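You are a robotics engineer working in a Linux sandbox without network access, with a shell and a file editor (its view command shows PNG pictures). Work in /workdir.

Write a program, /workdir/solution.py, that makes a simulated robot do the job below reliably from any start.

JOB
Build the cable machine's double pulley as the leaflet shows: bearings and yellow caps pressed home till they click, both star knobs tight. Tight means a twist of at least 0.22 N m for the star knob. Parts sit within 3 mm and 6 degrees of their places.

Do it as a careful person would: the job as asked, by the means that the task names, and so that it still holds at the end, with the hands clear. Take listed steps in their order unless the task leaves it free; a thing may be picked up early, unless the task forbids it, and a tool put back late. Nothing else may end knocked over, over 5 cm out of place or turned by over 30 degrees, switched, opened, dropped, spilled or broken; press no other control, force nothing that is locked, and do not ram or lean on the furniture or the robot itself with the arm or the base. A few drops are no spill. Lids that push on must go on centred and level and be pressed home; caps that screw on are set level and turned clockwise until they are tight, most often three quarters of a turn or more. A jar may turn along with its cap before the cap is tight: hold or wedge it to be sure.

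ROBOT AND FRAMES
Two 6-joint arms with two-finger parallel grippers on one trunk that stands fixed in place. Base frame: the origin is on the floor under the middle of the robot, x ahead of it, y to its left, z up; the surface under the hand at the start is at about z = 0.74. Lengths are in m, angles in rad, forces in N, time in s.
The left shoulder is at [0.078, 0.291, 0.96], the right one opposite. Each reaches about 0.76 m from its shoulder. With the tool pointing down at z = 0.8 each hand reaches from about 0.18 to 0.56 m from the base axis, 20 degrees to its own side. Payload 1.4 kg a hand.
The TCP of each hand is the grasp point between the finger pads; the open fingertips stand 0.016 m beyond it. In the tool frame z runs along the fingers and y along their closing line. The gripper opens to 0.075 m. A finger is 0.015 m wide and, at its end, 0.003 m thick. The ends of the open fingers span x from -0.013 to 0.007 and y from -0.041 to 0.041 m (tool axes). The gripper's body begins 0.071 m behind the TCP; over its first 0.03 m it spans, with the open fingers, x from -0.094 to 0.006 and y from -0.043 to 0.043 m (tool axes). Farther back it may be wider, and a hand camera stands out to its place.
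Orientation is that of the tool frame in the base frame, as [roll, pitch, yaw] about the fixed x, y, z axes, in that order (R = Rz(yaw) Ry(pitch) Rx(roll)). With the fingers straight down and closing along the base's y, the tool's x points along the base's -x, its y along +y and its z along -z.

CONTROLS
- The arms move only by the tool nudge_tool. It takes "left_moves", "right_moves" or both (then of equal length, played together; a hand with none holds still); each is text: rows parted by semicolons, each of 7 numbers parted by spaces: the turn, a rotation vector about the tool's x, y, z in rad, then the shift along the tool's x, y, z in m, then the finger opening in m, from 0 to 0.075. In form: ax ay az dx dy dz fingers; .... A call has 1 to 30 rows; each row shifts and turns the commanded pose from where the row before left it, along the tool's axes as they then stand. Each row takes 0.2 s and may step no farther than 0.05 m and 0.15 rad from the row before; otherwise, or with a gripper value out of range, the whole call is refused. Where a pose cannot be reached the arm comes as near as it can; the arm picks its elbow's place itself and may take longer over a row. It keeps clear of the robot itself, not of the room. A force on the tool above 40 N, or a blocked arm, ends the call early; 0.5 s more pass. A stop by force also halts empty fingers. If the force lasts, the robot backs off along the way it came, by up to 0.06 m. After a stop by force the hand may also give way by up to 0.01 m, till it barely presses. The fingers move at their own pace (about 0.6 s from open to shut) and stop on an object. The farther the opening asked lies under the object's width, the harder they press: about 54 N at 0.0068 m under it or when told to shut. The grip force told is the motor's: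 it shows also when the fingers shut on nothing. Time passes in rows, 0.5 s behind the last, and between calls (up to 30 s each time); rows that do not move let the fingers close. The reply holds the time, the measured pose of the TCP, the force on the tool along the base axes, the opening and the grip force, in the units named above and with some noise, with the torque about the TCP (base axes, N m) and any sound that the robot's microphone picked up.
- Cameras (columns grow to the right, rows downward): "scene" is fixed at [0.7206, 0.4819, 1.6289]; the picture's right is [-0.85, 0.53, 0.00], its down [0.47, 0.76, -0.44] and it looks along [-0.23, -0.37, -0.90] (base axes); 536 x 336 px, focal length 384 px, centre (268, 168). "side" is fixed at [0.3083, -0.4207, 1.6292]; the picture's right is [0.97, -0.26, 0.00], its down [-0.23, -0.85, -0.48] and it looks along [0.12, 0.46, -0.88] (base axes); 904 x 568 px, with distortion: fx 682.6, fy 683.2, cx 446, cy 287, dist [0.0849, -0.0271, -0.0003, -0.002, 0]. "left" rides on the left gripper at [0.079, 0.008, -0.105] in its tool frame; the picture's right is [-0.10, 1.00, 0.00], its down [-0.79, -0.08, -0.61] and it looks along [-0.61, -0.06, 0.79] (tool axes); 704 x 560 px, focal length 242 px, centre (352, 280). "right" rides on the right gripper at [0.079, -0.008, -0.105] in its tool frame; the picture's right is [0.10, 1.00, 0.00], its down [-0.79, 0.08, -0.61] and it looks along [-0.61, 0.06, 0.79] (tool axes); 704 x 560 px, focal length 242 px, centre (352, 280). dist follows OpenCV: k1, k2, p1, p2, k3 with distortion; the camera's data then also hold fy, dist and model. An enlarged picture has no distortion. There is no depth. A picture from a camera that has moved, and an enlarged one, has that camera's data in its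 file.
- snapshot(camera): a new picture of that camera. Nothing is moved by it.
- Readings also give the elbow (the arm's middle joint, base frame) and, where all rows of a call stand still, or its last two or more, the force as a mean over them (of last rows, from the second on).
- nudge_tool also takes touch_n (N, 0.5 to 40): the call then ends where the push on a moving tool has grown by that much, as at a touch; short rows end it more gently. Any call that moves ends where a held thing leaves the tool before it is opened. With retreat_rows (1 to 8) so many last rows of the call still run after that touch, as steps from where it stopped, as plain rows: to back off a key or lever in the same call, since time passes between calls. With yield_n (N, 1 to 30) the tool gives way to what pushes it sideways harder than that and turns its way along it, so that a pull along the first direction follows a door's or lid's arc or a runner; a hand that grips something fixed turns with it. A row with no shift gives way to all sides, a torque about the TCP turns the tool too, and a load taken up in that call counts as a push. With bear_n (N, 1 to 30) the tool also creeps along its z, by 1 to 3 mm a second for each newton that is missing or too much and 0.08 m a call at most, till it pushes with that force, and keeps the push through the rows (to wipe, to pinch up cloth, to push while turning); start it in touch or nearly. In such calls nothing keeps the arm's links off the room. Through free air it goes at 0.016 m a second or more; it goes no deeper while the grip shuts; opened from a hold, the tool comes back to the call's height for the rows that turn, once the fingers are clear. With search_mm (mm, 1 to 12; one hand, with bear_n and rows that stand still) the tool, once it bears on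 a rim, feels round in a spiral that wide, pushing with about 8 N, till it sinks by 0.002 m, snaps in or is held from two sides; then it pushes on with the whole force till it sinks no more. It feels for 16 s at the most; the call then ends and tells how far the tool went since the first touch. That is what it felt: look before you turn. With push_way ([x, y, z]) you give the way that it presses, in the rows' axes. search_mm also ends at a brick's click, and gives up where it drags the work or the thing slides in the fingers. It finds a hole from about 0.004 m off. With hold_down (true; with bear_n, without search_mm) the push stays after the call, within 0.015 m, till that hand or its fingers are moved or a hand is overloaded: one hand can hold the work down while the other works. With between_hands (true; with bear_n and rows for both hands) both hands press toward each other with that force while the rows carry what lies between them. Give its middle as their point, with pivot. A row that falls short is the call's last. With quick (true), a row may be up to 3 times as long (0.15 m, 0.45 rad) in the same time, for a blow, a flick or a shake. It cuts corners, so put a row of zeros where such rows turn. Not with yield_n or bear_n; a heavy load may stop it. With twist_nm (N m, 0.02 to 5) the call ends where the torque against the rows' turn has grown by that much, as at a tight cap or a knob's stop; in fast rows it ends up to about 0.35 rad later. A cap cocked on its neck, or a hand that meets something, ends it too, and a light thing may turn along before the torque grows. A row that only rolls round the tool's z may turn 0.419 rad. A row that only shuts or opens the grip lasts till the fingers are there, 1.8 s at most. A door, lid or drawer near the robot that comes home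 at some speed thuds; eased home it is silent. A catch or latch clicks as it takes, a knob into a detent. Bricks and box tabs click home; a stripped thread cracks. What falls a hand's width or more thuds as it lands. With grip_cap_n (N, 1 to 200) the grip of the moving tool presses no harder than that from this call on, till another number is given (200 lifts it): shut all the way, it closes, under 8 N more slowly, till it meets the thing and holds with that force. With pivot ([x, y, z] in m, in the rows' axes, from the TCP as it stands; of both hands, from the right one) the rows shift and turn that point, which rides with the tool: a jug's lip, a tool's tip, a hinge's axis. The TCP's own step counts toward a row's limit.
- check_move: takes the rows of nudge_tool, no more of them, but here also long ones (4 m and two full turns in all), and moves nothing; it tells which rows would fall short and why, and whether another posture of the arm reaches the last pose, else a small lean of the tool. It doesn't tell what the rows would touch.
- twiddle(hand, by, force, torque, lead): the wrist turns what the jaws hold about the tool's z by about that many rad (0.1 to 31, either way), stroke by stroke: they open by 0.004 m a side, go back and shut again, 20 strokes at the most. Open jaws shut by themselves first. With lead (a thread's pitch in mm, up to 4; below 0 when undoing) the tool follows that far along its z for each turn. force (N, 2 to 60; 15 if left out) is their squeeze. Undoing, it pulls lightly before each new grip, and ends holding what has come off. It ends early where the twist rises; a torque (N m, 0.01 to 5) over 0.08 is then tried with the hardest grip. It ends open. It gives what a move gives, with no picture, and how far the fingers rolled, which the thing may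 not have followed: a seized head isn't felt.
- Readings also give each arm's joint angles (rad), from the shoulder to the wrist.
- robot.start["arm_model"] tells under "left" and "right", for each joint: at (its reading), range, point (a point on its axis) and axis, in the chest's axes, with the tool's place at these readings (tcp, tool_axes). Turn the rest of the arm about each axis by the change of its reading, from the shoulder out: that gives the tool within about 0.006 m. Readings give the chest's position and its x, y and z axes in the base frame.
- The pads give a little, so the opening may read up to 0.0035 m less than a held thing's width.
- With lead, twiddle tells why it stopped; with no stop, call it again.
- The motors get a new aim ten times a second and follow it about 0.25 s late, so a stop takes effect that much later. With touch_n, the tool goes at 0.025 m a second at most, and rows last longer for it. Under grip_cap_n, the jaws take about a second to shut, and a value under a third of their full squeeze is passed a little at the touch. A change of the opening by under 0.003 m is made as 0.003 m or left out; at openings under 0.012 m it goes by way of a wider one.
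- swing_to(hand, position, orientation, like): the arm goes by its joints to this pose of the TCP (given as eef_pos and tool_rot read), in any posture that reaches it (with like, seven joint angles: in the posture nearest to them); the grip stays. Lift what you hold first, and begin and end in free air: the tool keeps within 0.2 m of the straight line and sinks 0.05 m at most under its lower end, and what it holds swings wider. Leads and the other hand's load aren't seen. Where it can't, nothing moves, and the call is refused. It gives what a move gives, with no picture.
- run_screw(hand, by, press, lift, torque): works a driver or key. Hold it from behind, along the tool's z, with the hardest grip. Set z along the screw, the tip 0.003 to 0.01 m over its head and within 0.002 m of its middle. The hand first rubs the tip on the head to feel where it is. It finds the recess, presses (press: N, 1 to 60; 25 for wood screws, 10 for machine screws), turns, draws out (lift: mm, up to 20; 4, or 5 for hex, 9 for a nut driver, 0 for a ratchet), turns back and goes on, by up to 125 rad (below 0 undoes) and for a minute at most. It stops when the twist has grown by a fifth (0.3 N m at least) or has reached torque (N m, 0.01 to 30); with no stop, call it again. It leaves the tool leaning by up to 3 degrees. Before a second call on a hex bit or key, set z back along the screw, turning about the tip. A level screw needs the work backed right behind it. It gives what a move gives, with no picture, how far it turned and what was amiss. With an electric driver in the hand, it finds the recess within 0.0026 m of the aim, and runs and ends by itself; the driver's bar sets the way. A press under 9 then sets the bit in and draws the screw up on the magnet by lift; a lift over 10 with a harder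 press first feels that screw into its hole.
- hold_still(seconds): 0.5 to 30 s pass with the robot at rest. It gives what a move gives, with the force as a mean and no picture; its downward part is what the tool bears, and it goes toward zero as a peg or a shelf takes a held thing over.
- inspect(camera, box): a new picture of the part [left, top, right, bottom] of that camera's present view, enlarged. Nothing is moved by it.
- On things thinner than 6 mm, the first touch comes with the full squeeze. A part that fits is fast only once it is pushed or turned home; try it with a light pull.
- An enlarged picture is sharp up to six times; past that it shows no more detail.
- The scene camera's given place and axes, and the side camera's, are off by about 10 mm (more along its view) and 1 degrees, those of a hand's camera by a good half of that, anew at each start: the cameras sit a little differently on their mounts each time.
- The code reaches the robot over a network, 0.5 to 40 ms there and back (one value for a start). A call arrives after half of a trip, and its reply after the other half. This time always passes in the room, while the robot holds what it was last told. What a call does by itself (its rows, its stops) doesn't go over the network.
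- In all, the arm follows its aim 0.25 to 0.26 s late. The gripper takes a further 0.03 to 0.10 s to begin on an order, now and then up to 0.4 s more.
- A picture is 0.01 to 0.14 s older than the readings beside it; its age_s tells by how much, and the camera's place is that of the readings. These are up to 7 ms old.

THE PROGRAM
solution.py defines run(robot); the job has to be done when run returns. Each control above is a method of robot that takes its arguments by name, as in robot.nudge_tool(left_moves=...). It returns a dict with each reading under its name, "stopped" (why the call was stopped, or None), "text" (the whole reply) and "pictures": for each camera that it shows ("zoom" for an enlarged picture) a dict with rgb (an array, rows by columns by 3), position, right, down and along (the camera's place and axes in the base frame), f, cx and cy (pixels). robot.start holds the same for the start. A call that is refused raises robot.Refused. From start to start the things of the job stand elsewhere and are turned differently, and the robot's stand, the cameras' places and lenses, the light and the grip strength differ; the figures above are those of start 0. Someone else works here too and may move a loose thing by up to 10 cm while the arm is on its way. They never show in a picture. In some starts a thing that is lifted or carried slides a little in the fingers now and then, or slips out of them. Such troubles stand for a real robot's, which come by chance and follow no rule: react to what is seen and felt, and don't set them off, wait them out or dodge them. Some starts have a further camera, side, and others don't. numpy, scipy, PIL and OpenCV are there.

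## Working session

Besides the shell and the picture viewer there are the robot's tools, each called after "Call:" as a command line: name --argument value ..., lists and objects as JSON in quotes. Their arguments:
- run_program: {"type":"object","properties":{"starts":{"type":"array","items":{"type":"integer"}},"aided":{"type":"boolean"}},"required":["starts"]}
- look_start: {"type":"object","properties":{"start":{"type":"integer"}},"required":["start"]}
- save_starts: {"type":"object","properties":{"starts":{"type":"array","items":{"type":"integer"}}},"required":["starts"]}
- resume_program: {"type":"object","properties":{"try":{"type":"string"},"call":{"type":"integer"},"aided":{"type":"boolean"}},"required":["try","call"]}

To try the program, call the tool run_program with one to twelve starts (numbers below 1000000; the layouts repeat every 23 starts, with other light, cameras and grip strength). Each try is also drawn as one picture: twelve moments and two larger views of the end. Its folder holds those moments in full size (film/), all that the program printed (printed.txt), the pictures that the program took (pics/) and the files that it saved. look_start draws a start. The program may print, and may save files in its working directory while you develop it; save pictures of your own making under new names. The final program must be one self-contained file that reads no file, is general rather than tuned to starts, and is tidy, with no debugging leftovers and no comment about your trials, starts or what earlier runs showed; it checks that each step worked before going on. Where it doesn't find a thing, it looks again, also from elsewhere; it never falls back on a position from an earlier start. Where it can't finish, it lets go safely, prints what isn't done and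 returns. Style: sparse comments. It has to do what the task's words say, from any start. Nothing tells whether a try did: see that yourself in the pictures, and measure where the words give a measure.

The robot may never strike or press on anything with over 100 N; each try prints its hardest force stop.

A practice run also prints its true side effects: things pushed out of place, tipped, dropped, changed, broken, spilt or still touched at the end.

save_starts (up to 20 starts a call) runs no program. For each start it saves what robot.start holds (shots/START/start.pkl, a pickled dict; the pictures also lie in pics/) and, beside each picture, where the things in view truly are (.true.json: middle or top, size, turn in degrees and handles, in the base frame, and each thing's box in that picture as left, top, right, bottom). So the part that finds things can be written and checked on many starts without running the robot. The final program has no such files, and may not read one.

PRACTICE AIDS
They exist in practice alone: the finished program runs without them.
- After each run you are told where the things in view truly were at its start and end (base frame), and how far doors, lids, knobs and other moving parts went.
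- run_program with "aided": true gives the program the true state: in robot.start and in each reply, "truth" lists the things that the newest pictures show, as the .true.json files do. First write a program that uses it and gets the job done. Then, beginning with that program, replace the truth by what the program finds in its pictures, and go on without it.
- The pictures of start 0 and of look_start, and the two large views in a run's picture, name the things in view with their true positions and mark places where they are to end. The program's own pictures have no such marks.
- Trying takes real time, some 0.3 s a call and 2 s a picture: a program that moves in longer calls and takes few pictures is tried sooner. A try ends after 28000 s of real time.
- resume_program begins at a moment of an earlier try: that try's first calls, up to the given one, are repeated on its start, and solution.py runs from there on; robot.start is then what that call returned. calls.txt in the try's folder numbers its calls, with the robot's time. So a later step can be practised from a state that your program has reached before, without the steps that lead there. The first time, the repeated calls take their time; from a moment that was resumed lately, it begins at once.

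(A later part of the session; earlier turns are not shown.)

View /tmp/a.png

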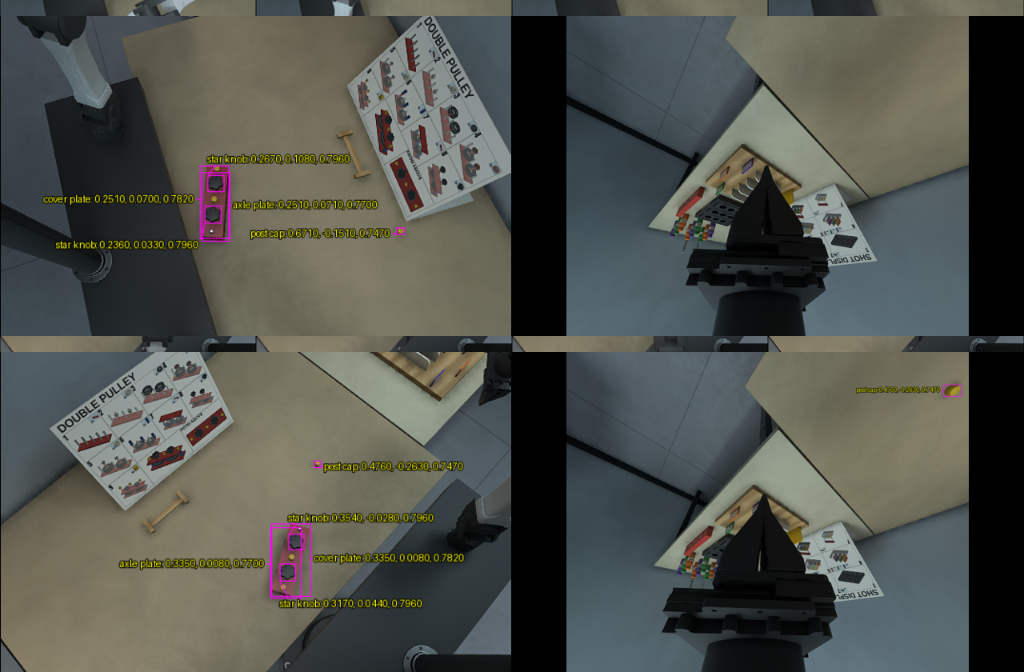

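```bash
cd /workdir/dev; wc -l p*.py; cat p5_job.py
```

```text
   193 p1_core.py
   333 p2_vision.py
   292 p3_arm.py
   328 p4_table.py
  1084 p5_job.py
    21 plot.py
  2251 total


# ---------------------------------------------------------------- the job

WORK_TILTS = np.radians([20, 16, 24, 27])
FAR_TILTS = np.radians([20, 24, 28, 30, 32, 34, 36, 38.5, 41, 44, 46, 47.5, 49, 51, 54, 57, 10, 0, -10, -20, -27, -32, -36])
LEANS = [np.zeros(6)] + [0.08 * np.r_[np.cos(a), np.sin(a), 0, 0, 0, 0] for a in np.arange(6) * np.pi / 3]
TIGHT, PITCH, LOBE = 0.38, 1.5 * MM, np.pi / 3


class Job:
    def __init__(self, robot):
        self.robot = robot
        self.calibration = Calibration()
        self.arms = [Arm(robot, side, self.calibration) for side in SIGN]
        self.scene, self.scene_checked = told_pose(robot.start['pictures']['scene']), False
        self.plate, self.plate_under_way, self.last_update = None, False, {}
        self.table_top = np.zeros((len(Ground.X), len(Ground.Y)), bool)
        self.loose, self.fixtures, self.misses = [], [], []
        # The finished parts and the one that is on its post but not yet home, in the plate's axes.
        self.mounted, self.fresh = [], []
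        self.threading, self.clicks = False, 0
        self.setbacks, self.random = Counter(), np.random.default_rng(0)

    def whim(self):
        """A random cost that makes a step be tried in other ways after it has failed."""
        return self.random.uniform(0, min(1.0, 0.4 * self.setbacks[len(self.mounted)]))

    # ------------------------------------------------------------ moving about

    def stack(self):
        """The axle plate and the parts on it."""
        if not self.plate:
            return []
        return [self.plate] + [Thing(part.kind, self.plate.T @ part.T) for part in self.mounted + self.fresh]

    def covered(self):
        return any(part.kind is COVER for part in self.mounted + self.fresh)

    def obstacles(self, *but):
        return np.vstack([thing.points() for thing in self.stack() + self.loose + self.fixtures if thing not in but])

    def safe_height(self, arm):
        """The height of the fingertips at which they and their load pass over everything."""
        top = max([thing.points()[:, 2].max() for thing in self.stack() + self.loose if thing is not arm.load],
                  default=TABLE + 0.06)
        return top + 0.022 + (arm.load.kind.grip_height + 0.005 * arm.load.kind.weight if arm.load else 0.003)

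    @staticmethod
    def raised(arm, T, height):
        """T lifted till the fingertips are at a height, and drawn in as far as the arm's reach asks."""
        T = shifted(T, UP * max(0.0, height - apply(T, TIP)[2]))
        inward = rz(bearing_from(arm.side, T[:3, 3])) @ [-0.005, 0, 0]
        for k in range(20):
            if arm.solve(shifted(T, k * inward), 0.01) is not None:
                return shifted(T, k * inward)
        return T

    def lift(self, arm):
        height = self.safe_height(arm)
        for allowed, extra in ((0.004, 0.0), (0.008, 0.008)):
            if apply(arm.tool(), TIP)[2] < height - allowed:
                arm.follow(arm.straight(self.raised(arm, arm.tool(), height + extra), 0.01), free=False)

    def travel(self, arm, T, opening=None):
        """Up, across and down to T, with the other arm out of the way."""
        for other in self.arms:
            if other is not arm:
                self.park(other)
        self.cross(arm, T, opening)

    def cross(self, arm, T, opening=None):
        self.lift(arm)
        if not arm.load or not arm.aim_known:
            arm.swing(arm.rest(arm.q))
        height = self.safe_height(arm)
        end = self.raised(arm, T, height)
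        a, b = arm.q, arm.need(end)
        n = int(2 + max(norm(end[:3, 3] - arm.tool()[:3, 3]) / 0.025, np.abs(b - a).max() / 0.09))
        path = []
        for s in np.linspace(0, 1, n + 1)[1:]:
            q = a + (b - a) * (s - 0.6 * np.sin(2 * np.pi * s) / (2 * np.pi))
            via = self.raised(arm, arm.tool(q), height)
            for _ in range(20):
                if s < 1 and deck_room(via) < 0:
                    via = shifted(via, [0.005, 0, 0])
            lifted = arm.solve(via)
            path.append(q if lifted is None else lifted)
        if norm(change(T, end)) > 0.001:
            path += [path[-1]] + arm.straight(T, 0.012, end)
        arm.follow(path, opening)

    @staticmethod
    def lookout(arm, azimuth=0.9):
        """A pose high over the table; as a rule, out to the arm's own side."""
        azimuth *= SIGN[arm.side]
        return pose(facing(azimuth, 0.2), SHOULDER[arm.side] + rz(azimuth) @ [0.3, 0, 0.04])

    def parked(self, arm):
        return norm(arm.tool()[:3, 3] - self.lookout(arm)[:3, 3]) < 0.05

    def usable_arms(self):
        """The arms that are calibrated, or can be on the axle plate."""
        return [arm for arm in self.arms if arm.calibrated or self.plate]

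    def nearest_arm(self, thing):
        return min(self.usable_arms(), key=lambda arm: norm(thing.T[:3, 3] - SHOULDER[arm.side]) - 0.1 * arm.calibrated)

    def park(self, arm):
        if not self.parked(arm):
            self.cross(arm, self.lookout(arm))

    # ------------------------------------------------------------ looking

    @staticmethod
    def view(arm, at, zoom):
        view = arm.look(at, zoom)
        if arm.load:
            view.screens.append((arm.tool() @ arm.in_hand, arm.load.kind.solids))
        return view

    def screen(self):
        """The axle plate with its finished parts, as something that hides other things."""
        return self.plate.T, assembly(self.mounted)(UP)[1]

    def see_fingers(self, arm):
        for _ in range(3):
            view = arm.look(apply(arm.tool(), [0, 0, 0.004]), 2.2)
            view.T, view.hand = self.calibration.mount(arm.side), None
            shape = finger_shape(arm.width)
            shifts = np.vstack([squares(0.021, 0.0015) + depth * UP for depth in np.arange(-0.03, 0.031, 0.003)])
            shifts = shifts @ view.T[:3, :3].T
            start = pose(p=shifts[view.search(shape, pose(), shifts, 0.0015).argmax()])
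            match = view.fit(shape, start, [0.01] * 3 + [0.006] * 3, [0.004, 0.002, 0.001, 0.0005])
            if match.quality > 0.7:
                return self.calibration.see_fingers(arm.side, view, match)
            arm.follow(arm.straight(shifted(arm.tool(), [0.02, -0.04 * SIGN[arm.side], 0]), 0.02))
        raise Failed(f'the {arm.side} fingers are not seen')

    def see_plate(self, arm, at=None, zoom=2.2, doubt=0.0):
        """Measures the axle plate as this arm sees it now."""
        view = self.view(arm, apply(self.plate.T, [0, 0, 0.02]) if at is None else at, zoom)
        shape, step = assembly(self.mounted, self.fresh), 0.002 + 0.02 * doubt
        shifts = np.vstack([squares(0.02 + doubt, step) + 0.012 * k * UP for k in range(-int(45 * doubt), int(45 * doubt) + 1)])

        def fit(T, reaches):
            sigma = [0.006 + doubt] * 2 + [0.1] + [0.02] * 2 + [0.004 + 0.2 * doubt]
            return view.fit(shape, T, sigma, reaches, on_table(*T[:2, 3], heading(T)), 0.5 * MM if self.covered() else 0.2 * MM)

        match = fit(self.plate.T, [0.003, 0.0015, 0.0006])
        leans = LEANS if doubt > 0.03 else LEANS[:1]
        for guess in leans + [np.r_[0, 0, 0.05 * k * way, 0, 0, 0] for k in range(1, 7) for way in (-1, 1)]:
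            if match.quality < (0.63 if guess[2] else 0.7):
                T = changed(on_table(*self.plate.T[:2, 3], heading(self.plate.T)), guess)
                T = shifted(T, shifts[view.search(shape, T, shifts, step).argmax()])
                others = [fit(changed(T, lean), [0.008, 0.005, 0.003, 0.0015, 0.0006]) for lean in leans]
                match = max(match, *others, key=Match.merit)
        moved = change(match.T, self.plate.T)
        if norm(moved[3:]) > 0.001:
            match = fit(match.T, [0.001, 0.0006])
        log('plate', arm.side, 'q %.2f n %d' % (match.quality, match.count), f1(change(match.T, self.plate.T)))
        surprise = norm(moved[3:]) > 0.008 + doubt or abs(moved[2]) > 0.05 + doubt
        sure = match.quality > (0.65 if arm.calibrated else 0.57)
        credible = arm.calibrated and match.quality > (0.6 if surprise else 0.38 if self.covered() else 0.45)
        if not (sure or credible) or match.count < 30:
            raise Unseen('the axle plate is not seen')
        self.plate.T = match.T
        moved = change(match.T, self.calibration.plate())
        if norm(moved[3:5]) > 0.004 + doubt or abs(moved[2]) > 0.025 + doubt:
            self.calibration.plate_moved(match.T, 0.03, 0.1)
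        if sure and arm.weight < 2 and np.abs(arm.q - self.last_update.get(arm.side, 9)).max() > 0.06:
            self.last_update[arm.side] = arm.q
            self.calibration.see_plate(arm.side, arm.q, view, match)
            correction = self.calibration.camera(arm.side, arm.q) @ inv(view.T)
            self.plate.T, view.T = correction @ match.T, correction @ view.T
            view.screens, view.hand = [(correction @ T, solids) for T, solids in view.screens], (arm.tool(), arm.width)
        return view

    def calibrate(self, arm):
        """Looks at the axle plate: the first time from several postures, and at the fingers too."""
        doubt, seen, looks = 0.05, 0, 1 if arm.calibrated else 4
        for reach, z, swing, tilt in ((0.3, 0.97, 0, 0.3), (0.42, 0.89, -0.7, 0.25), (0.4, 0.89, 0.7, 0.1), (0.46, 0.87, 0, 0.35),
                                      (0.36, 0.93, 0.35, 0.5), (0.48, 0.92, -0.35, 0.55), (0.33, 0.92, -0.3, 0.1)):
            way = self.plate.T[:3, 3] - SHOULDER[arm.side]
            azimuth, reach = np.arctan2(way[1], way[0]), min(reach, max(0.3, norm(way[:2]) - 0.02))
            beside = norm(way[:2]) - reach
            swing *= np.clip(1.3 - 3 * beside, 0.3, 1)
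            x, y, _ = SHOULDER[arm.side] + rz(azimuth) @ [reach, 0, 0]
            T = pose(facing(azimuth + swing, tilt + np.clip(beside - 0.1, 0, 0.3)), (x, y, z))
            if arm.solve(T, 0.03) is None or deck_room(T) < 0.003:
                continue
            self.travel(arm, T, OPEN)
            if not (arm.calibrated or seen):
                self.see_fingers(arm)
            distance = norm(self.plate.T[:3, 3] - self.calibration.camera(arm.side, arm.q)[:3, 3])
            try:
                self.see_plate(arm, None, np.clip(8 * distance, 1.5, 4), doubt)
            except Unseen:
                continue
            doubt, seen = 0.02, seen + 1
            if seen == looks:
                break
        if seen < looks / 2:
            raise Unseen(f'the {arm.side} camera does not find the axle plate')
        arm.calibrated = True

    def see_thing(self, arm, thing, radius, zoom):
        """Measures a loose part near where it is believed to be."""
        kind = thing.kind
        view = self.view(arm, apply(thing.T, [0, 0, kind.height / 2]), zoom)
        if self.plate:
            view.screens.append(self.screen())
        step, sigma = 0.002 if kind.radius > 0.02 else 0.001, [0.04] * 2 + RESTING[2:] if kind in SLABS else RESTING

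        def around(radius):
            shifts = squares(radius, step)
            for apart in [(other.T - thing.T)[:3, 3] for other in self.loose if other.kind is kind and other is not thing]:
                shifts = shifts[shifts @ apart <= 0.6 * apart @ apart]
            return shifts

        match = locate(view, kind.shape, kind.poses(thing.T), around(radius), step, sigma)
        if match.quality < 0.8:
            across = squares(0.012, step) @ view.T[:3, :3].T
            match = max(match, locate(view, kind.shape, kind.poses(thing.T), across, step, sigma), key=Match.merit)
        guesses = [(rise, LEANS[0]) for rise in ((-0.007, 0.007, -0.014, 0.014) if kind in SLABS else (-0.005, 0.005, -0.01))]
        # A plate may have come to rest with an end or a side on another part.
        for rise, lean in guesses + [(0.008, k * lean) for k in (1, 2.5) for lean in LEANS[1:] if kind in SLABS]:
            if match.quality < (0.68 if lean.any() else 0.75):
                T = changed(pose(thing.T[:3, :3], view.along_ray(thing.T[:3, 3], thing.T[2, 3] - TABLE + rise)), lean)
                other = locate(view, kind.shape, kind.poses(T), around(radius + abs(rise)), step, sigma)
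                match = max(match, other, key=Match.merit)
        if match.quality < 0.55:
            leaning = [view.fit(kind.shape, T, [0.2, 0.2] + RESTING[2:], [0.003, 0.0015, 0.0006, 0.0004]) for T in (match.T, thing.T)]
            match = max(match, *leaning, key=Match.merit)
        log('thing', kind.name, 'q %.2f n %d' % (match.quality, match.count), f1(change(match.T, thing.T)), f1(match.T[:3, 3]))
        if match.quality < 0.55:
            if not thing.confirmed:
                self.misses.append(thing)
            raise Unseen(f'the {kind.name} is not where it was')
        thing.confirmed = True
        sight = match.T[:3, 3] - view.T[:3, 3]
        if sight[2] < -0.9 * norm(sight) and kind not in SLABS:
            # From straight above, the picture does not tell the height.
            match.T = view.level(match.T)
        thing.T = match.T if kind in (*SLABS, KNOB) else match.T @ pose(rz(heading(thing.T) - heading(match.T)))

    def look_closely(self, thing):
        arm, place = self.nearest_arm(thing), thing.T[:3, 3]
        if not arm.calibrated:
            self.calibrate(arm)
        height = TABLE + (0.15 if thing.kind is FALLEN else 0.09)
        self.travel(arm, self.raised(arm, gripping(place, bearing_from(arm.side, place), 0.7), height), OPEN)
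        self.see_thing(arm, thing, 0.03, 1.6 if thing.kind in SLABS else 3)

    @staticmethod
    def see_load(arm, doubt=0.0):
        """Measures how the part lies in the fingers, in which it may have slid or pivoted."""
        kind, tool = arm.load.kind, arm.tool()
        if not arm.holds():
            raise Failed(f'the {kind.name} has left the fingers')
        T = tool @ arm.in_hand
        view = arm.look(apply(T, [0, 0, kind.height / 2]), np.clip(0.11 / (kind.radius + 0.3 * kind.height + 0.006), 1.5, 6))
        sigma = [0.03, 0.03, 0.1, 0.003, 0.003, 0.003]
        match = view.fit(kind.shape, T, sigma, [0.002, 0.001, 0.0005, 0.0003])
        pads, shifts = tool @ pose(p=[0, 0, 0.012]), squares(0.008, 0.001)[:, [0, 2, 1]] @ tool[:3, :3].T
        for pivot in (0, 0.15, -0.15, 0.3, -0.3):
            if match.quality < 0.65:
                other = locate(view, kind.shape, kind.poses(pads @ pose(ry(pivot)) @ inv(pads) @ T), shifts, 0.001, sigma)
                if other.merit() > match.merit() * (1.15 if pivot else 1):
                    match = other
        log('load', kind.name, 'q %.2f n %d' % (match.quality, match.count), f1(change(inv(tool) @ match.T, arm.in_hand)), 'w %.1f' % (arm.width * 1e3))
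        if match.quality < 0.5:
            raise Failed(f'the {kind.name} is not seen in the hand')
        # A picture tells little about depth, so the part is taken to move along the line of sight only as it moves across it.
< truncated lines 283-804 >
...y=room)

    def align(self, arm, top, offset, yaw, aside):
        """Poises the load just over the top of a post."""
        is_cover, gap, point = arm.load.kind is COVER, 2.5 * MM, arm.in_hand[:3, 3]
        if is_cover:
            arm.follow(arm.straight(self.over_post(arm, top + aside + 0.012 * UP, yaw), 0.01))
            arm.follow(arm.straight(self.over_post(arm, top + 0.8 * aside + 0.008 * UP, yaw), 0.005))
            self.see_plate(arm, None, 1.4)
            arm.follow(arm.straight(self.over_post(arm, top + 0.007 * UP, yaw), 0.01))
        arm.follow(arm.straight(arm.tool(arm.poised(self.over_post(arm, top + offset, yaw), gap + 0.001)), 0.008))
        for _ in range(3):
            if not is_cover:
                self.see_plate(arm, apply(self.plate.T, top - 0.015 * UP))
            before = apply(arm.tool(), point)
            arm.trim(self.over_post(arm, top + offset, yaw), point, gap, 0.4 * MM, 1.5 * MM, 0.006 if is_cover else 1)
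            if is_cover or norm(apply(arm.tool(), point) - before) < 0.002:
                break
        log('aligned', f1(offset), f1(arm.miss(self.over_post(arm, top + offset, yaw), point, gap)[0]), f1(self.base(arm) - top))

    def enter(self, arm, top):
        """Lowers the poised load and feels for the post; tells whether it has gone on."""
        arm.dip(self.base(arm)[2] - top[2] + 0.0045)
        log('dipped', f1(self.base(arm) - top))
        for sway in (0.006, 0.016, 0.028):
            if self.base(arm)[2] > top[2] - 0.0035 and norm((self.base(arm) - top)[:2]) < 0.004:
                arm.feel(0.005, sway, 0.03 * (arm.load.kind is COVER))
                log('felt', f1(self.base(arm) - top), arm.wrench[3:])
        return self.base(arm)[2] < top[2] - 0.0035 and norm((self.base(arm) - top)[:2]) < 0.0055

    def thread(self, arm, x, seat):
        """Lowers the load over the post at x; gives the hand's heading."""
        kind = arm.load.kind
        self.lift(arm)
        self.see_load(arm, 0.7 * MM)
        cost, yaw = self.post_yaw(arm, kind, x, seat, np.arcsin(-arm.in_hand[0, 2]))
        log('THREAD', kind.name, x, 'cost %.2f yaw %.0f' % (cost, np.degrees(yaw)), f1(arm.in_hand[:3, 3]), f1(arm.in_hand[:3, 2]))
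        if cost == np.inf:
            raise Failed(f'the {kind.name} lies badly in the fingers')
        top = np.array([x, 0, AXLE_TOP if x in AXLES or kind is COVER else POST_TOP])
        aside = self.way_in(arm, top, yaw) if kind is COVER else 0
        self.threading = True
        self.travel(arm, self.over_post(arm, top + aside + 0.025 * UP, yaw))
        view = self.see_plate(arm, apply(self.plate.T, top - 0.02 * UP), 1.6 if kind is COVER else 2.2)
        self.see_load(arm)
        if kind is not COVER:
            top = self.see_post(view, x)
        way = 0
        for probe in ((0, 0), (1.5, 0), (0, 0), (-1.5, 0), (0, 1.8), (0, -1.8), (3, 0)):
            self.align(arm, top, rz(yaw) @ [way * probe[0], probe[1], -0.4] * MM, yaw, aside)
            if self.enter(arm, top):
                break
            # A part that seems to be stopped above the post is farther from the camera than it looks.
            high = self.base(arm)[2] - top[2]
            way = way or (-1 if high > 0 else 1)
            log('blocked', f1(self.base(arm) - top))
            arm.follow(arm.straight(shifted(arm.tool(), (0.008 + max(0.0, -high)) * UP), 0.004), free=False)
            self.see_load(arm)
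        else:
            raise Failed(f'the {kind.name} does not go on its post')
        self.fresh = [Thing(kind, pose(p=(x, 0, seat)))]
        self.sink(arm, top, seat, yaw)
        return yaw

    def sink(self, arm, top, seat, yaw):
        """Slides the load down its post as far as it goes freely, and leaves it there."""
        kind = arm.load.kind
        while True:
            height = self.base(arm)[2]
            goal = max(seat - 0.002, height - (0.007 if kind in (KNOB, CAP) or height > top[2] - 0.008 else 0.02))
            arm.follow(arm.straight(self.over_post(arm, [*top[:2], goal], yaw), 0.005), free=False)
            log('sunk', f1(self.base(arm) - [*top[:2], seat]), arm.wrench[3:])
            if kind not in (KNOB, CAP) and seat + 0.005 < self.base(arm)[2] > height - 0.002:
                arm.feel(0.005, 0.016, 0.04 * (kind is COVER))
                log('felt', f1(self.base(arm) - [*top[:2], seat]), arm.wrench[3:])
            if self.base(arm)[2] < seat + 0.0015 or self.base(arm)[2] > height - 0.002:
                break
        self.calibration.plate_moved(self.plate.T, 0.002, 0.02)
        self.let_go(arm)
        self.lift(arm)

    def hover(self, kind, x, seat):
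        """Brings an empty hand over a post; gives the arm and its heading."""
        options = [(*self.post_yaw(arm, kind, x, seat, WORK_TILTS[0]), arm) for arm in self.arms]
        cost, yaw, arm = min(options, key=lambda option: option[0] + 0.3 * self.parked(option[2]))
        if cost == np.inf:
            raise Failed(f'no arm reaches the post of the {kind.name}')
        if not arm.calibrated:
            self.calibrate(arm)
        over = gripping(apply(self.plate.T, [x, 0, 0.09]), heading(self.plate.T) + yaw, WORK_TILTS[0])
        self.travel(arm, over, min(OPEN, kind.width + 0.012))
        return arm, yaw

    def push_down(self, arm, x, seat, yaw):
        """Takes hold of a part that is stuck on its post and works it down."""
        part = self.stack()[-1]
        grasp = Grasp(arm, part, yaw, WORK_TILTS[0])
        arm.follow(arm.straight(grasp.tool(grasp.over)), grasp.gape)
        self.straddle(grasp)
        self.grip(grasp)
        self.sink(arm, np.array([x, 0, AXLE_TOP]), seat, yaw)

    def clicked(self):
        return sum(arm.clicks for arm in self.arms) > self.clicks

    def press(self, arm, x, yaw):
        """Presses the part on a post down with the fingertips till it clicks."""
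        part = self.fresh[0]
        top = part.T[2, 3] + part.kind.height

        def at(height):
            return gripping(apply(self.plate.T, [x, 0, height]), heading(self.plate.T) + yaw, WORK_TILTS[0], 0)

        arm.follow(arm.straight(at(max(top + 0.01, AXLE_TOP + 0.005))), 0.019 if part.kind is BEARING else 0.0)
        self.see_plate(arm, apply(self.plate.T, [x, 0, 0.04]))
        if part.kind is BEARING:
            arm.trim(at(AXLE_TOP + 0.005), TIP, 0, 1.5 * MM, 4 * MM)
        arm.follow(arm.straight(arm.tool(arm.poised(at(top), 0.004)), 0.008))
        arm.trim(at(top), TIP, 0.004, 0.7 * MM, 2 * MM)
        arm.dip(apply(arm.tool(), TIP)[2] - apply(at(top), TIP)[2] + 0.002)
        try:
            for force in (8, 15, 21, 26, 30, 33):
                arm.bear(force)
                log('press', force, f1(apply(inv(self.plate.T) @ arm.tool(), TIP) - [x, 0, top]), arm.wrench[3:], self.clicked())
                if self.clicked():
                    break
        except Stopped:
            pass
        arm.relax()
        self.lift(arm)

    # ------------------------------------------------------------ tightening the knobs

    def best_stroke(self, x):
        """The arm and tilt with the widest range of headings round the axle at x, and that range."""
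        place = apply(self.plate.T, [x, 0, 0.044 + KNOB.grip_height])
        obstacles = self.obstacles()
        obstacles = obstacles[(obstacles[:, 2] > TABLE + 0.06) & (norm(obstacles[:, :2] - place[:2]) > 0.03)]
        options = []
        for arm in self.arms:
            for tilt in np.radians([6, 12, 20, 27]):
                stroke, handicap = [], 0.4 * self.parked(arm) + self.whim()
                for yaw in bearing_from(arm.side, place) + np.radians(np.arange(-120, 121, 5)):
                    poses = [gripping(place + h * UP, yaw, tilt) for h in (0, 0.04)]
                    q = arm.solve(poses[0])
                    free = all(arm.solve(T, 0.1) is not None and clearance(T, 0.056, obstacles) > 0.005 for T in poses)
                    if free and q[2] > 0.8 and off_deck(apply(poses[0], HEEL)).min() > 0.04:
                        stroke.append((yaw, strain(q)))
                        worth = min(yaw - stroke[0][0], 3.3) - 2 * np.mean(stroke, axis=0)[1] - 0.1 * abs(q[5])
                        options.append((worth - handicap, arm, tilt, stroke[0][0], yaw))
                    else:
                        stroke = []
        _, arm, tilt, low, high = max(options, key=lambda option: option[0], default=(0, None, 0, 0, 0))
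        if high - low < LOBE + 0.1:
            raise Failed('no arm can turn the star knob')
        return arm, tilt, low, high

    @staticmethod
    def twist(arm, axle, angle, force):
        """Turns the knob in the hand clockwise while bearing on it, and steers it back to where its axle stood."""
        T = arm.tool()
        knob = pose(p=apply(T, arm.in_hand[:3, 3]))
        back = np.clip((axle - knob[:3, 3]) * [1, 1, 0], -0.008, 0.008)
        path = [arm.need(shifted(knob, s * back) @ pose(rz(-s * angle)) @ inv(knob) @ T)
                for s in np.linspace(0, 1, 3 + int(angle / 0.085))[1:]]
        arm.push_along(path, -force * UP)
        turned = -change(arm.tool(), T)[2]
        if turned < angle - 0.08 and arm.wrench[2] < 0.6:
            # The robot has held the command back, which the reply does not tell.
            arm.aim, arm.aim_known = arm.aim + arm.q - path[-1], False
        return turned

    def screw(self, x, seat):
        """Turns the knob on the axle at x down, stroke by stroke, till it is tight."""
        arm, tilt, low, high = self.best_stroke(x)
        log('SCREW', arm.side, np.degrees([tilt, low, high]))
        if not arm.calibrated:
            self.calibrate(arm)
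        twist, snug, firm, now, axle = 0.0, 0.0, 0.0, None, None

        def tight():
            return twist >= TIGHT or firm > 0.25

        for _ in range(70):
            knob = self.stack()[-1]
            start = high - (high - heading(knob.T)) % LOBE
            grasp = Grasp(arm, knob, start - heading(knob.T), tilt)
            if now is None:
                self.travel(arm, grasp.tool(grasp.over + 0.005), 0.056)
            else:
                arm.follow([arm.need(gripping(knob.T[:3, 3] + UP * (grasp.height + MM), yaw, tilt))
                            for yaw in np.linspace(now, start, 3 + int(abs(start - now) / 0.12))[1:]])
            proud = self.height_on_post(arm, KNOB, x, seat)
            knob.T = self.stack()[-1].T
            grasp.yaw = start - heading(knob.T) - wrap(start - heading(knob.T), LOBE)
            if now is None:
                axle = knob.T[:3, 3]
                self.straddle(grasp)
            else:
                arm.trim(grasp.tool(MM), TIP, 0, 0.8 * MM, 2 * MM)
                if grasp.short() > 3.2 * MM:
                    arm.dip(grasp.short() - MM)
            self.grip(grasp)
            now = start
            while now > low + 0.05 and arm.aim_known and not tight() and snug < 1.3:
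                angle, force = (0.11, 20) if twist > 0.1 else (0.2, 12) if proud < 1.5 * MM else (0.6, 4)
                angle = min(angle, now - low)
                turned = self.twist(arm, axle, angle, force)
                now, proud = now - turned, proud - PITCH * turned / (2 * np.pi)
                arm.torques.append(arm.wrench[2])
                twist = arm.wrench[2] - min(0.16, np.median(arm.torques))
                snug, firm = (snug + turned) * (twist > 0.1), firm + turned * (twist > 0.8 * TIGHT)
                log('  twist %.3f of %.3f: %.2f' % (turned, angle, twist), arm.wrench, f1(self.base(arm) - [x, 0, seat]))
            self.let_go(arm, 0.018)
            left = arm.tool() @ arm.in_hand
            self.plate.T = shifted(self.plate.T, (left[:3, 3] - apply(self.plate.T, [x, 0, 0])) * [1, 1, 0])
            self.calibration.plate_moved(self.plate.T, 0.003, 0.03)
            self.fresh = [Thing(KNOB, pose(rz(heading(left) - heading(self.plate.T)), (x, 0, seat + max(0.0, proud))))]
            if tight() or snug >= 1.3:
                break
            if not arm.aim_known:
                low, now = min(now + 0.1, high - LOBE - 0.1), None
        self.lift(arm)
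        if not tight() or self.height_on_post(arm, KNOB, x, seat) > 1.5 * MM:
            raise Failed('the star knob is not tight')

    # ------------------------------------------------------------ the steps

    def mount(self, kind, x, seat):
        """Does one step of the leaflet, or the rest of it."""
        proud = None
        if self.threading:
            arm, yaw = self.hover(kind, x, seat)
            proud = self.see_mounted(arm, kind, x, seat)
            if proud is None and self.missing()[kind]:
                raise Failed(f'the {kind.name} is neither on its post nor on the table')
        if proud is None:
            self.threading = False
            arm = self.fetch(kind, x, seat)
            yaw = self.thread(arm, x, seat)
            proud = self.height_on_post(arm, kind, x, seat)
        if kind is KNOB:
            self.screw(x, seat)
        elif kind in (BEARING, CAP):
            for _ in range(2):
                if not self.clicked():
                    self.press(arm, x, yaw)
                    proud = self.height_on_post(arm, kind, x, seat)
            if proud > (2.5 * MM if self.clicked() else 0.5 * MM):
                self.clicks = sum(arm.clicks for arm in self.arms)
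                raise Failed(f'the {kind.name} has not clicked home')
        elif proud > 3 * MM:
            self.push_down(arm, x, seat, yaw)
            if self.height_on_post(arm, kind, x, seat) > 3 * MM:
                raise Failed(f'the {kind.name} is stuck on its post')
        self.mounted.append(Thing(kind, pose(self.fresh[0].T[:3, :3], (x, 0, seat))))
        self.fresh, self.threading, self.clicks = [], False, sum(arm.clicks for arm in self.arms)

    def build(self):
        self.free_hands()
        if self.plate_under_way:
            self.right_plate()
        self.survey()
        self.plate_under_way = False
        self.set_up()
        for step in STEPS[len(self.mounted):]:
            checkpoint(self)
            self.mount(*step)

    def finish(self):
        self.free_hands()
        for arm in self.arms:
            self.park(arm)


def work(job, robot):
    while len(job.mounted) < len(STEPS) and job.setbacks[len(job.mounted)] < 8:
        try:
            job.build()
        except (Failed, robot.Refused) as reason:
            log('FAILED', reason, [f.name for f in traceback.extract_tb(reason.__traceback__)][2:])
            print('Setback:', reason)
            job.setbacks[len(job.mounted)] += 3 if isinstance(reason, Lost) else 1
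    try:
        job.finish()
    except (Failed, robot.Refused) as reason:
        print('The hands are not parked:', reason)
    left = Counter(kind.name for kind, _, _ in STEPS[len(job.mounted):])
    print('Not mounted: ' + ', '.join(f'{n} x {name}' for name, n in left.items()) if left else 'The double pulley is built.')
```

```bash
cd /workdir; cat runs/043_start692/printed.txt; echo ------; cat runs/043_start697/printed.txt; ls runs/043_start692 runs/043_start697; cat dev/e8.py; cat dev/mk.sh
```

```text
Setback: the axle plate is not seen
Setback: no cap can be fetched
Setback: no cap can be fetched
Setback: no cap can be fetched
Setback: no cap can be fetched
Setback: no cap can be fetched
Setback: no cap can be fetched
Setback: no cap can be fetched
Setback: no cap can be fetched
Not mounted: 1 x cap
------
Setback: the sheave is not between the fingers
Setback: the cap has not clicked home
Setback: the cap has not clicked home
Setback: the cap has not clicked home
Setback: the cap has not clicked home
Setback: the cap has not clicked home
Setback: the cap has not clicked home
Setback: the cap has not clicked home
Setback: the cap has not clicked home
Not mounted: 2 x cap
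runs/043_start692:
calls.txt
film
film.png
pics
printed.txt
solution.py

runs/043_start697:
calls.txt
film
film.png
pics
printed.txt
solution.py
DONE,UNTIL=11,12
def run(robot):
  pictures={c:robot.snapshot(camera=c)['pictures'][c] for c in ('scene','left','right')}
  start=dict(robot.hold_still(seconds=.5),pictures=pictures)
  robot=Counting(robot);robot.start=start
  try:
    job=Job(robot)
    job.mounted=[Thing(k,pose(p=(x,0,s))) for k,x,s in STEPS[:DONE]]
    if DONE: job.fixtures=[Thing(BLOCKS,on_table(.605,.099,1.6))]
    if DONE: job.plate=Thing(PLATE,on_table(.316,-.072,np.radians(-106)))
    job.setbacks[DONE]=5;job.whim=lambda:0
    globals()['checkpoint']=lambda job:None
    _m=Job.mount
    def m(s,*a):
        if len(s.mounted)>=UNTIL: s.finish();raise KeyError('enough')
        _m(s,*a)
    Job.mount=m
    work(job,robot)
  except Exception:
    log('CRASH',traceback.format_exc()[-1200:]);print('CRASH')
  finally: dump()
#!/bin/bash
# mk.sh [experiment files]: builds solution.py
cd /workdir/dev; cat $(ls p[1-9]_*.py) "$@" > ../solution.py; python3 -m py_compile ../solution.py && wc -l ../solution.py
```

```bash
cd /workdir/dev; sed -n 283,560p p5_job.py
```

```text
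        view.screens.append((self.plate.T, self.screen()[1][len(PLATE.solids):]))
        match = view.fit(post_shape(x), self.plate.T, [1e-4] * 3 + [5e-4, 5e-4, 1e-4], [0.001, 0.0005])
        offset = apply(inv(self.plate.T), match.T[:3, 3]) * [1, 1, 0] * (match.quality > 0.6 and match.count > 25)
        log('post', 'q %.2f n %d' % (match.quality, match.count), f1(offset))
        return offset + [x, 0, AXLE_TOP if x in AXLES else POST_TOP]

    def see_mounted(self, arm, kind, x, seat):
        """How far above its seat the part on a post is, or None where it is not there."""
        expected = self.fresh or self.missing()[kind]
        self.fresh = self.fresh or [Thing(kind, pose(p=(x, 0, seat)))]
        T = self.plate.T @ self.fresh[0].T
        distance = norm(T[:3, 3] - self.calibration.camera(arm.side, arm.q)[:3, 3])
        view = self.see_plate(arm, apply(self.plate.T, [x, 0, 0.035]), 1.5 if kind is COVER else np.clip(13 * distance, 1.5, 2.4))
        view.screens.append(self.screen())
        T = self.plate.T @ pose(self.fresh[0].T[:3, :3], (x, 0, seat))

        def search(highest):
            shifts = np.arange(-0.001, highest, 0.001)[:, None, None] * UP + squares(0.001, 0.001)
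            return locate(view, kind.shape, kind.poses(T), shifts.reshape(-1, 3), 0.001, [0.02, 0.02, 0.3, 0.003, 0.003, 0.005])

        match = max(search(AXLE_TOP - seat), search(0.0025), key=lambda match: match.quality)
        place, eye = apply(inv(self.plate.T), [match.T[:3, 3], view.T[:3, 3]]) - [x, 0, seat]
        ray = (place - eye) / norm(place - eye)
        place -= ray * (place[:2] @ ray[:2]) / (ray[:2] @ ray[:2] + 0.03)
        log('mounted', kind.name, 'q %.2f n %d' % (match.quality, match.count), f1(place), f1(match.T[:3, 2]))
        if match.quality < (0.29 if expected else 0.42) or norm(place[:2]) > 0.0025 or place[2] < -0.003:
            self.fresh = []
            return None
        self.fresh = [Thing(kind, pose(rz(heading(inv(self.plate.T) @ match.T) * (kind is KNOB)), (x, 0, seat + place[2])))]
        return place[2]

    def height_on_post(self, arm, kind, x, seat):
        proud = self.see_mounted(arm, kind, x, seat)
        if proud is None:
            raise Failed(f'the {kind.name} is not on its post')
        return proud

    # ------------------------------------------------------------ finding the parts

    def scene_view(self):
        for arm in self.arms:
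            self.park(arm)
        return panorama(self.robot, 'scene', self.scene, 3)

    def hand_views(self):
        """The hand cameras' views from high up, the most promising first."""
        middle = np.mean([thing.T[:3, 3] for thing in self.stack()[:1] + self.loose] or [[0.5, 0, TABLE]], axis=0)
        lookouts = [(arm, self.lookout(arm, azimuth)) for arm in self.arms for azimuth in (-0.6, 0.1, 0.8, 1.5)]
        lookouts.sort(key=lambda lookout: norm(apply(lookout[1], [-0.15, 0, 0.2]) - middle))
        for arm, T in lookouts[:5]:
            if self.plate and not arm.calibrated:
                with suppress(Unseen):
                    self.calibrate(arm)
            self.travel(arm, T, OPEN)
            view = panorama(self.robot, arm.side, self.calibration.camera(arm.side, arm.q), 2)
            view.hand = arm.tool(), arm.width
            yield view

    def find_plate(self, view):
        """Looks closely at each place where the axle plate may be; gives the match that has proved right."""
        known = self.plate
        matches = Ground(view).slabs(assembly(self.mounted, self.fresh), 0, COVER_SEAT if self.covered() else PLATE_TOP,
                                     self.fixtures, heading(known.T) if known else 0)
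        if not self.covered():
            matches = [match for match in matches
                       if view.fit(cover_shape, match.T, ROUGH, [0.003, 0.001, 0.0005]).quality < match.quality + 0.08]
        matches.sort(key=lambda match: (norm(match.T[:3, 3] - known.T[:3, 3]) if known else 0) - match.quality)
        for match in matches + ([Match(known.T)] if known and not view.hand else []):
            self.plate = Thing(PLATE, view.level(match.T))
            self.calibration.plate_moved(self.plate.T, 0.03, 0.1)
            with suppress(Unseen):
                self.calibrate(self.nearest_arm(self.plate))
                return match
        self.plate = known
        return None

    def grounds(self):
        """Finds the axle plate, then yields views of the table; the scene camera's is first once its pose is checked."""
        scene = self.scene_view()
        match = self.find_plate(scene)
        if not match and not any(self.find_plate(view) for view in self.hand_views()):
            raise Lost('the axle plate is not found')
        if match and match.quality > 0.55 and not self.scene_checked:
            self.scene = scene.T = self.calibration.plate() @ inv(match.T) @ scene.T
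            log('scene', f1(change(self.calibration.plate(), match.T)))
            self.scene_checked = True
            self.table_top |= Ground(View(self.robot.start['pictures']['scene'], self.scene)).top
        if self.scene_checked:
            yield Ground(scene)
        yield from map(Ground, self.hand_views())
        if not self.scene_checked:
            yield Ground(scene)

    def find_cover(self, ground):
        """Finds the cover, which lies on its blocks or, away from them, on the table."""
        matches = ground.slabs(cover_shape, BLOCKS.height, BLOCKS.height + COVER.height, self.stack())
        if matches:
            T = ground.view.level(max(matches, key=lambda match: match.quality).T, BLOCKS.height)
            propped = all(norm((thing.T - T)[:2, 3]) < 0.045 for thing in self.fixtures if thing.kind is BLOCKS)
            self.loose.append(Thing(COVER, T if propped else ground.view.level(T), propped))
            self.fixtures = self.fixtures or ground.leaflet(self.loose[-1])

    def missing(self):
        """How many parts of each kind are neither on their posts nor found on the table."""
        needed = Counter(kind for kind, _, _ in STEPS[len(self.mounted + self.fresh):])
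        return needed - Counter(thing.kind for thing in self.loose)

    def find_small_things(self, ground, least_quality):
        leaflet = [thing for thing in self.fixtures if thing.kind is LEAFLET]
        self.loose += ground.small_things(self.missing(), self.stack() + self.loose + leaflet + self.misses, least_quality)

    def survey(self):
        """Finds the axle plate and the parts that are still to be mounted; faint ones count only where no view is better."""
        earlier, self.loose, grounds = self.loose, [], []
        for ground in self.grounds():
            grounds.append(ground)
            if self.missing()[COVER]:
                self.find_cover(ground)
            self.find_small_things(ground, 0.51)
            if ground.view.shows(self.plate.T[:3, 3]):
                self.table_top |= ground.top | ground.taken(self.stack() + self.loose, 7)
            log('SURVEY', len(grounds) - 1, {k.name: n for k, n in self.missing().items()})
            if not self.missing():
                break
        else:
            for ground in grounds:
                self.find_small_things(ground, 0.42)
            log('SURVEY faint', {k.name: n for k, n in self.missing().items()})
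            self.misses = []
        # A thing that has not moved may have been measured from close by.
        for thing in self.loose:
            for old in earlier:
                if old.kind is thing.kind and norm((old.T - thing.T)[:2, 3]) < min(0.02, 1.5 * thing.kind.radius):
                    thing.T[:2, 3] = old.T[:2, 3]

    # ------------------------------------------------------------ picking up and putting down

    def grasps(self, arm, thing, tilts, for_mounting=False, ignoring=None):
        """Ways to grip a thing, as (cost, grasp), the best first."""
        kind = thing.kind
        obstacles = self.obstacles(thing, ignoring, *(other for other in self.fixtures if other.kind is BLOCKS and kind is COVER))
        yaws = np.radians(np.arange(0, 360, 180 if thing.on_side() else {KNOB: 60, COVER: 180 if for_mounting else 90}.get(kind, 15)))
        if kind in (PLATE, FALLEN) and not thing.on_side():
            obstacles = np.vstack([obstacles, apply(thing.T, kind.points[norm(kind.points[:, :2]) > 0.01])])
        options = [(Righting if kind is FALLEN else Grasp)(arm, thing, yaw, tilt) for tilt in tilts for yaw in yaws]
        costs = [grasp.cost(obstacles, least_bend=0.75 * for_mounting) + grasp.by_holes + self.whim() for grasp in options]
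        return [(costs[i], options[i]) for i in np.argsort(costs) if np.isfinite(costs[i])]

    def reach_for(self, grasp):
        """Brings the fingers just over a thing and measures it on the way."""
        arm, thing, kind = grasp.arm, grasp.thing, grasp.thing.kind
        log('PICK', kind.name, arm.side, 'yaw %.0f tilt %.0f' % (np.degrees(wrap(grasp.yaw + heading(thing.T))), np.degrees(grasp.tilt)), f1(thing.T[:3, 3]))

        def measure(radius, zoom):
            if kind is PLATE:
                self.see_plate(arm)
            else:
                self.see_thing(arm, thing, radius, zoom)

        def well_above():
            return self.raised(arm, grasp.tool(grasp.over + 0.025), TABLE + 0.07)

        def approach():
            arm.follow(arm.straight(self.raised(arm, grasp.tool(grasp.over), 0)))

        if not arm.calibrated:
            self.calibrate(arm)
        zoom = np.clip(0.075 / (kind.radius + 0.3 * kind.height + 0.006), 1.4, 5)
        self.travel(arm, well_above(), grasp.gape)
        before = thing.T
        measure(0.03, min(zoom, 3.0))
        if norm((thing.T - before)[:2, 3]) > 0.018:
            raise Displaced(f'the {kind.name} has been moved')
        for _ in range(3):
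            before = thing.T
            approach()
            try:
                measure(0.004, zoom)
            except Unseen:
                # Another part may hide it from the low camera.
                arm.follow(arm.straight(well_above()))
                measure(0.004, zoom)
                approach()
            if norm((thing.T - before)[:3, 3]) < 0.004:
                break

    def pick(self, grasp):
        thing, kind = grasp.thing, grasp.thing.kind
        self.reach_for(grasp)
        if grasp.by_holes:
            self.grip_by_holes(grasp)
        else:
            self.straddle(grasp)
            self.grip(grasp)
        if kind is not PLATE:
            self.loose.remove(thing)
        if kind is COVER and not any(other.kind is BLOCKS for other in self.fixtures):
            self.fixtures.append(Thing(BLOCKS, on_table(*thing.T[:2, 3], heading(thing.T))))

    @staticmethod
    def descend(grasp):
        before = grasp.arm.q
        for extra in (0.002, 0.005):
            if grasp.short() > 1.2 * MM and not grasp.arm.landed(before):
                grasp.arm.dip(grasp.short() + extra * (grasp.height < 1.5 * MM and grasp.tilt >= 0))
                log('short', f1(grasp.short()))

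    def straddle(self, grasp):
        """Lowers the open fingers from just over a thing round it."""
        arm = grasp.arm
        arm.trim(self.raised(arm, grasp.tool(grasp.over), 0), TIP, 0, 1.5 * MM * arm.coarseness(), 4 * MM)
        arm.follow(arm.straight(arm.tool(arm.poised(grasp.tool(), 0.004)), 0.006))
        if arm.trim(grasp.tool(), TIP, 0.004, 0.8 * MM * arm.coarseness(), 1.8 * MM):
            self.descend(grasp)

    def grip_by_holes(self, grasp):
        """Grips the cover by its axle holes, which leave the fingertips little room."""
        arm = grasp.arm
        for _ in range(4):
            arm.follow(arm.straight(arm.tool(arm.poised(grasp.tool(), 0.01)), 0.006), free=False)
            for _ in range(3):
                with suppress(Unseen):
                    self.see_thing(arm, grasp.thing, 0.006, 1.4)
                before = arm.q
                arm.trim(grasp.tool(), TIP, 0.008, 0.5 * MM * arm.coarseness() ** 0.5, 1.8 * MM)
                if abs(arm.q[0] - before[0]) < 0.002 and norm((arm.tool() - arm.tool(before))[:3, 3]) < 0.004:
                    break
            self.descend(grasp)
            if grasp.short() > 1.2 * MM:
                arm.feel(0.008, 0.014)
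            with suppress(Failed):
                return self.grip(grasp)
        raise Failed('the fingertips do not find the holes of the cover')

    @staticmethod
    def grip(grasp):
        arm, thing, kind = grasp.arm, grasp.thing, grasp.thing.kind
        log('at', f1(apply(inv(thing.T) @ arm.tool(), TIP)))
        arm.relax()
        arm.set_opening(grasp.width - (0.008 if kind.weight > 2 else 0.006))
        log('grip w %.1f f %.0f' % (arm.width * 1e3, arm.grip))
        if abs(arm.width - grasp.width + 0.001) > 0.0035 or arm.grip < 6:
            arm.set_opening(grasp.gape)
            raise Failed(f'the {kind.name} is not between the fingers')
        arm.load, arm.in_hand, arm.held_width = thing, inv(arm.tool()) @ thing.T, arm.width
        arm.in_hand[1, 3], arm.weight = 0, kind.weight

    @staticmethod
    def let_go(arm, gap=0.012):
        arm.weight = 0.0
        arm.relax()
        arm.set_opening(min(OPEN, arm.width + gap))
        arm.load = None

    def put_down(self, arm, T):
        """Sets the load on the table at the pose T."""
        thing = arm.load
        log('PUT', thing.kind.name, f1(T[:3, 3]), heading(T))
        goal = T @ inv(arm.in_hand)
        self.travel(arm, shifted(goal, 0.02 * UP))
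        arm.follow(arm.straight(shifted(goal, 0.004 * UP), 0.005), free=False)
        arm.dip(apply(arm.tool(), TIP)[2] - apply(goal, TIP)[2] + 0.006)
        T = arm.tool() @ arm.in_hand
        log('down', f1(T[:3, 3]), 'w %.1f' % (arm.width * 1e3))
        thing.T, thing.propped = on_table(*T[:2, 3], heading(T)), False
        self.let_go(arm)
        if thing is not self.plate:
            self.loose.append(thing)
        self.lift(arm)

    def free_places(self, thing, yaws, room):
        """Poses on the table at which the thing would have room on all sides."""
        others = cKDTree(self.obstacles(thing)[:, :2])
        outline = np.unique(thing.kind.points * [1, 1, 0], axis=0)[::3]
        top = cv2.morphologyEx(np.uint8(self.table_top), cv2.MORPH_CLOSE, np.ones((7, 7), np.uint8))
        inland = cv2.distanceTransform(top, cv2.DIST_L2, 5) * Ground.CELL
        for x in np.arange(-0.01, 0.62, 0.025):
            for y in np.arange(-0.8, 0.81, 0.025):
```

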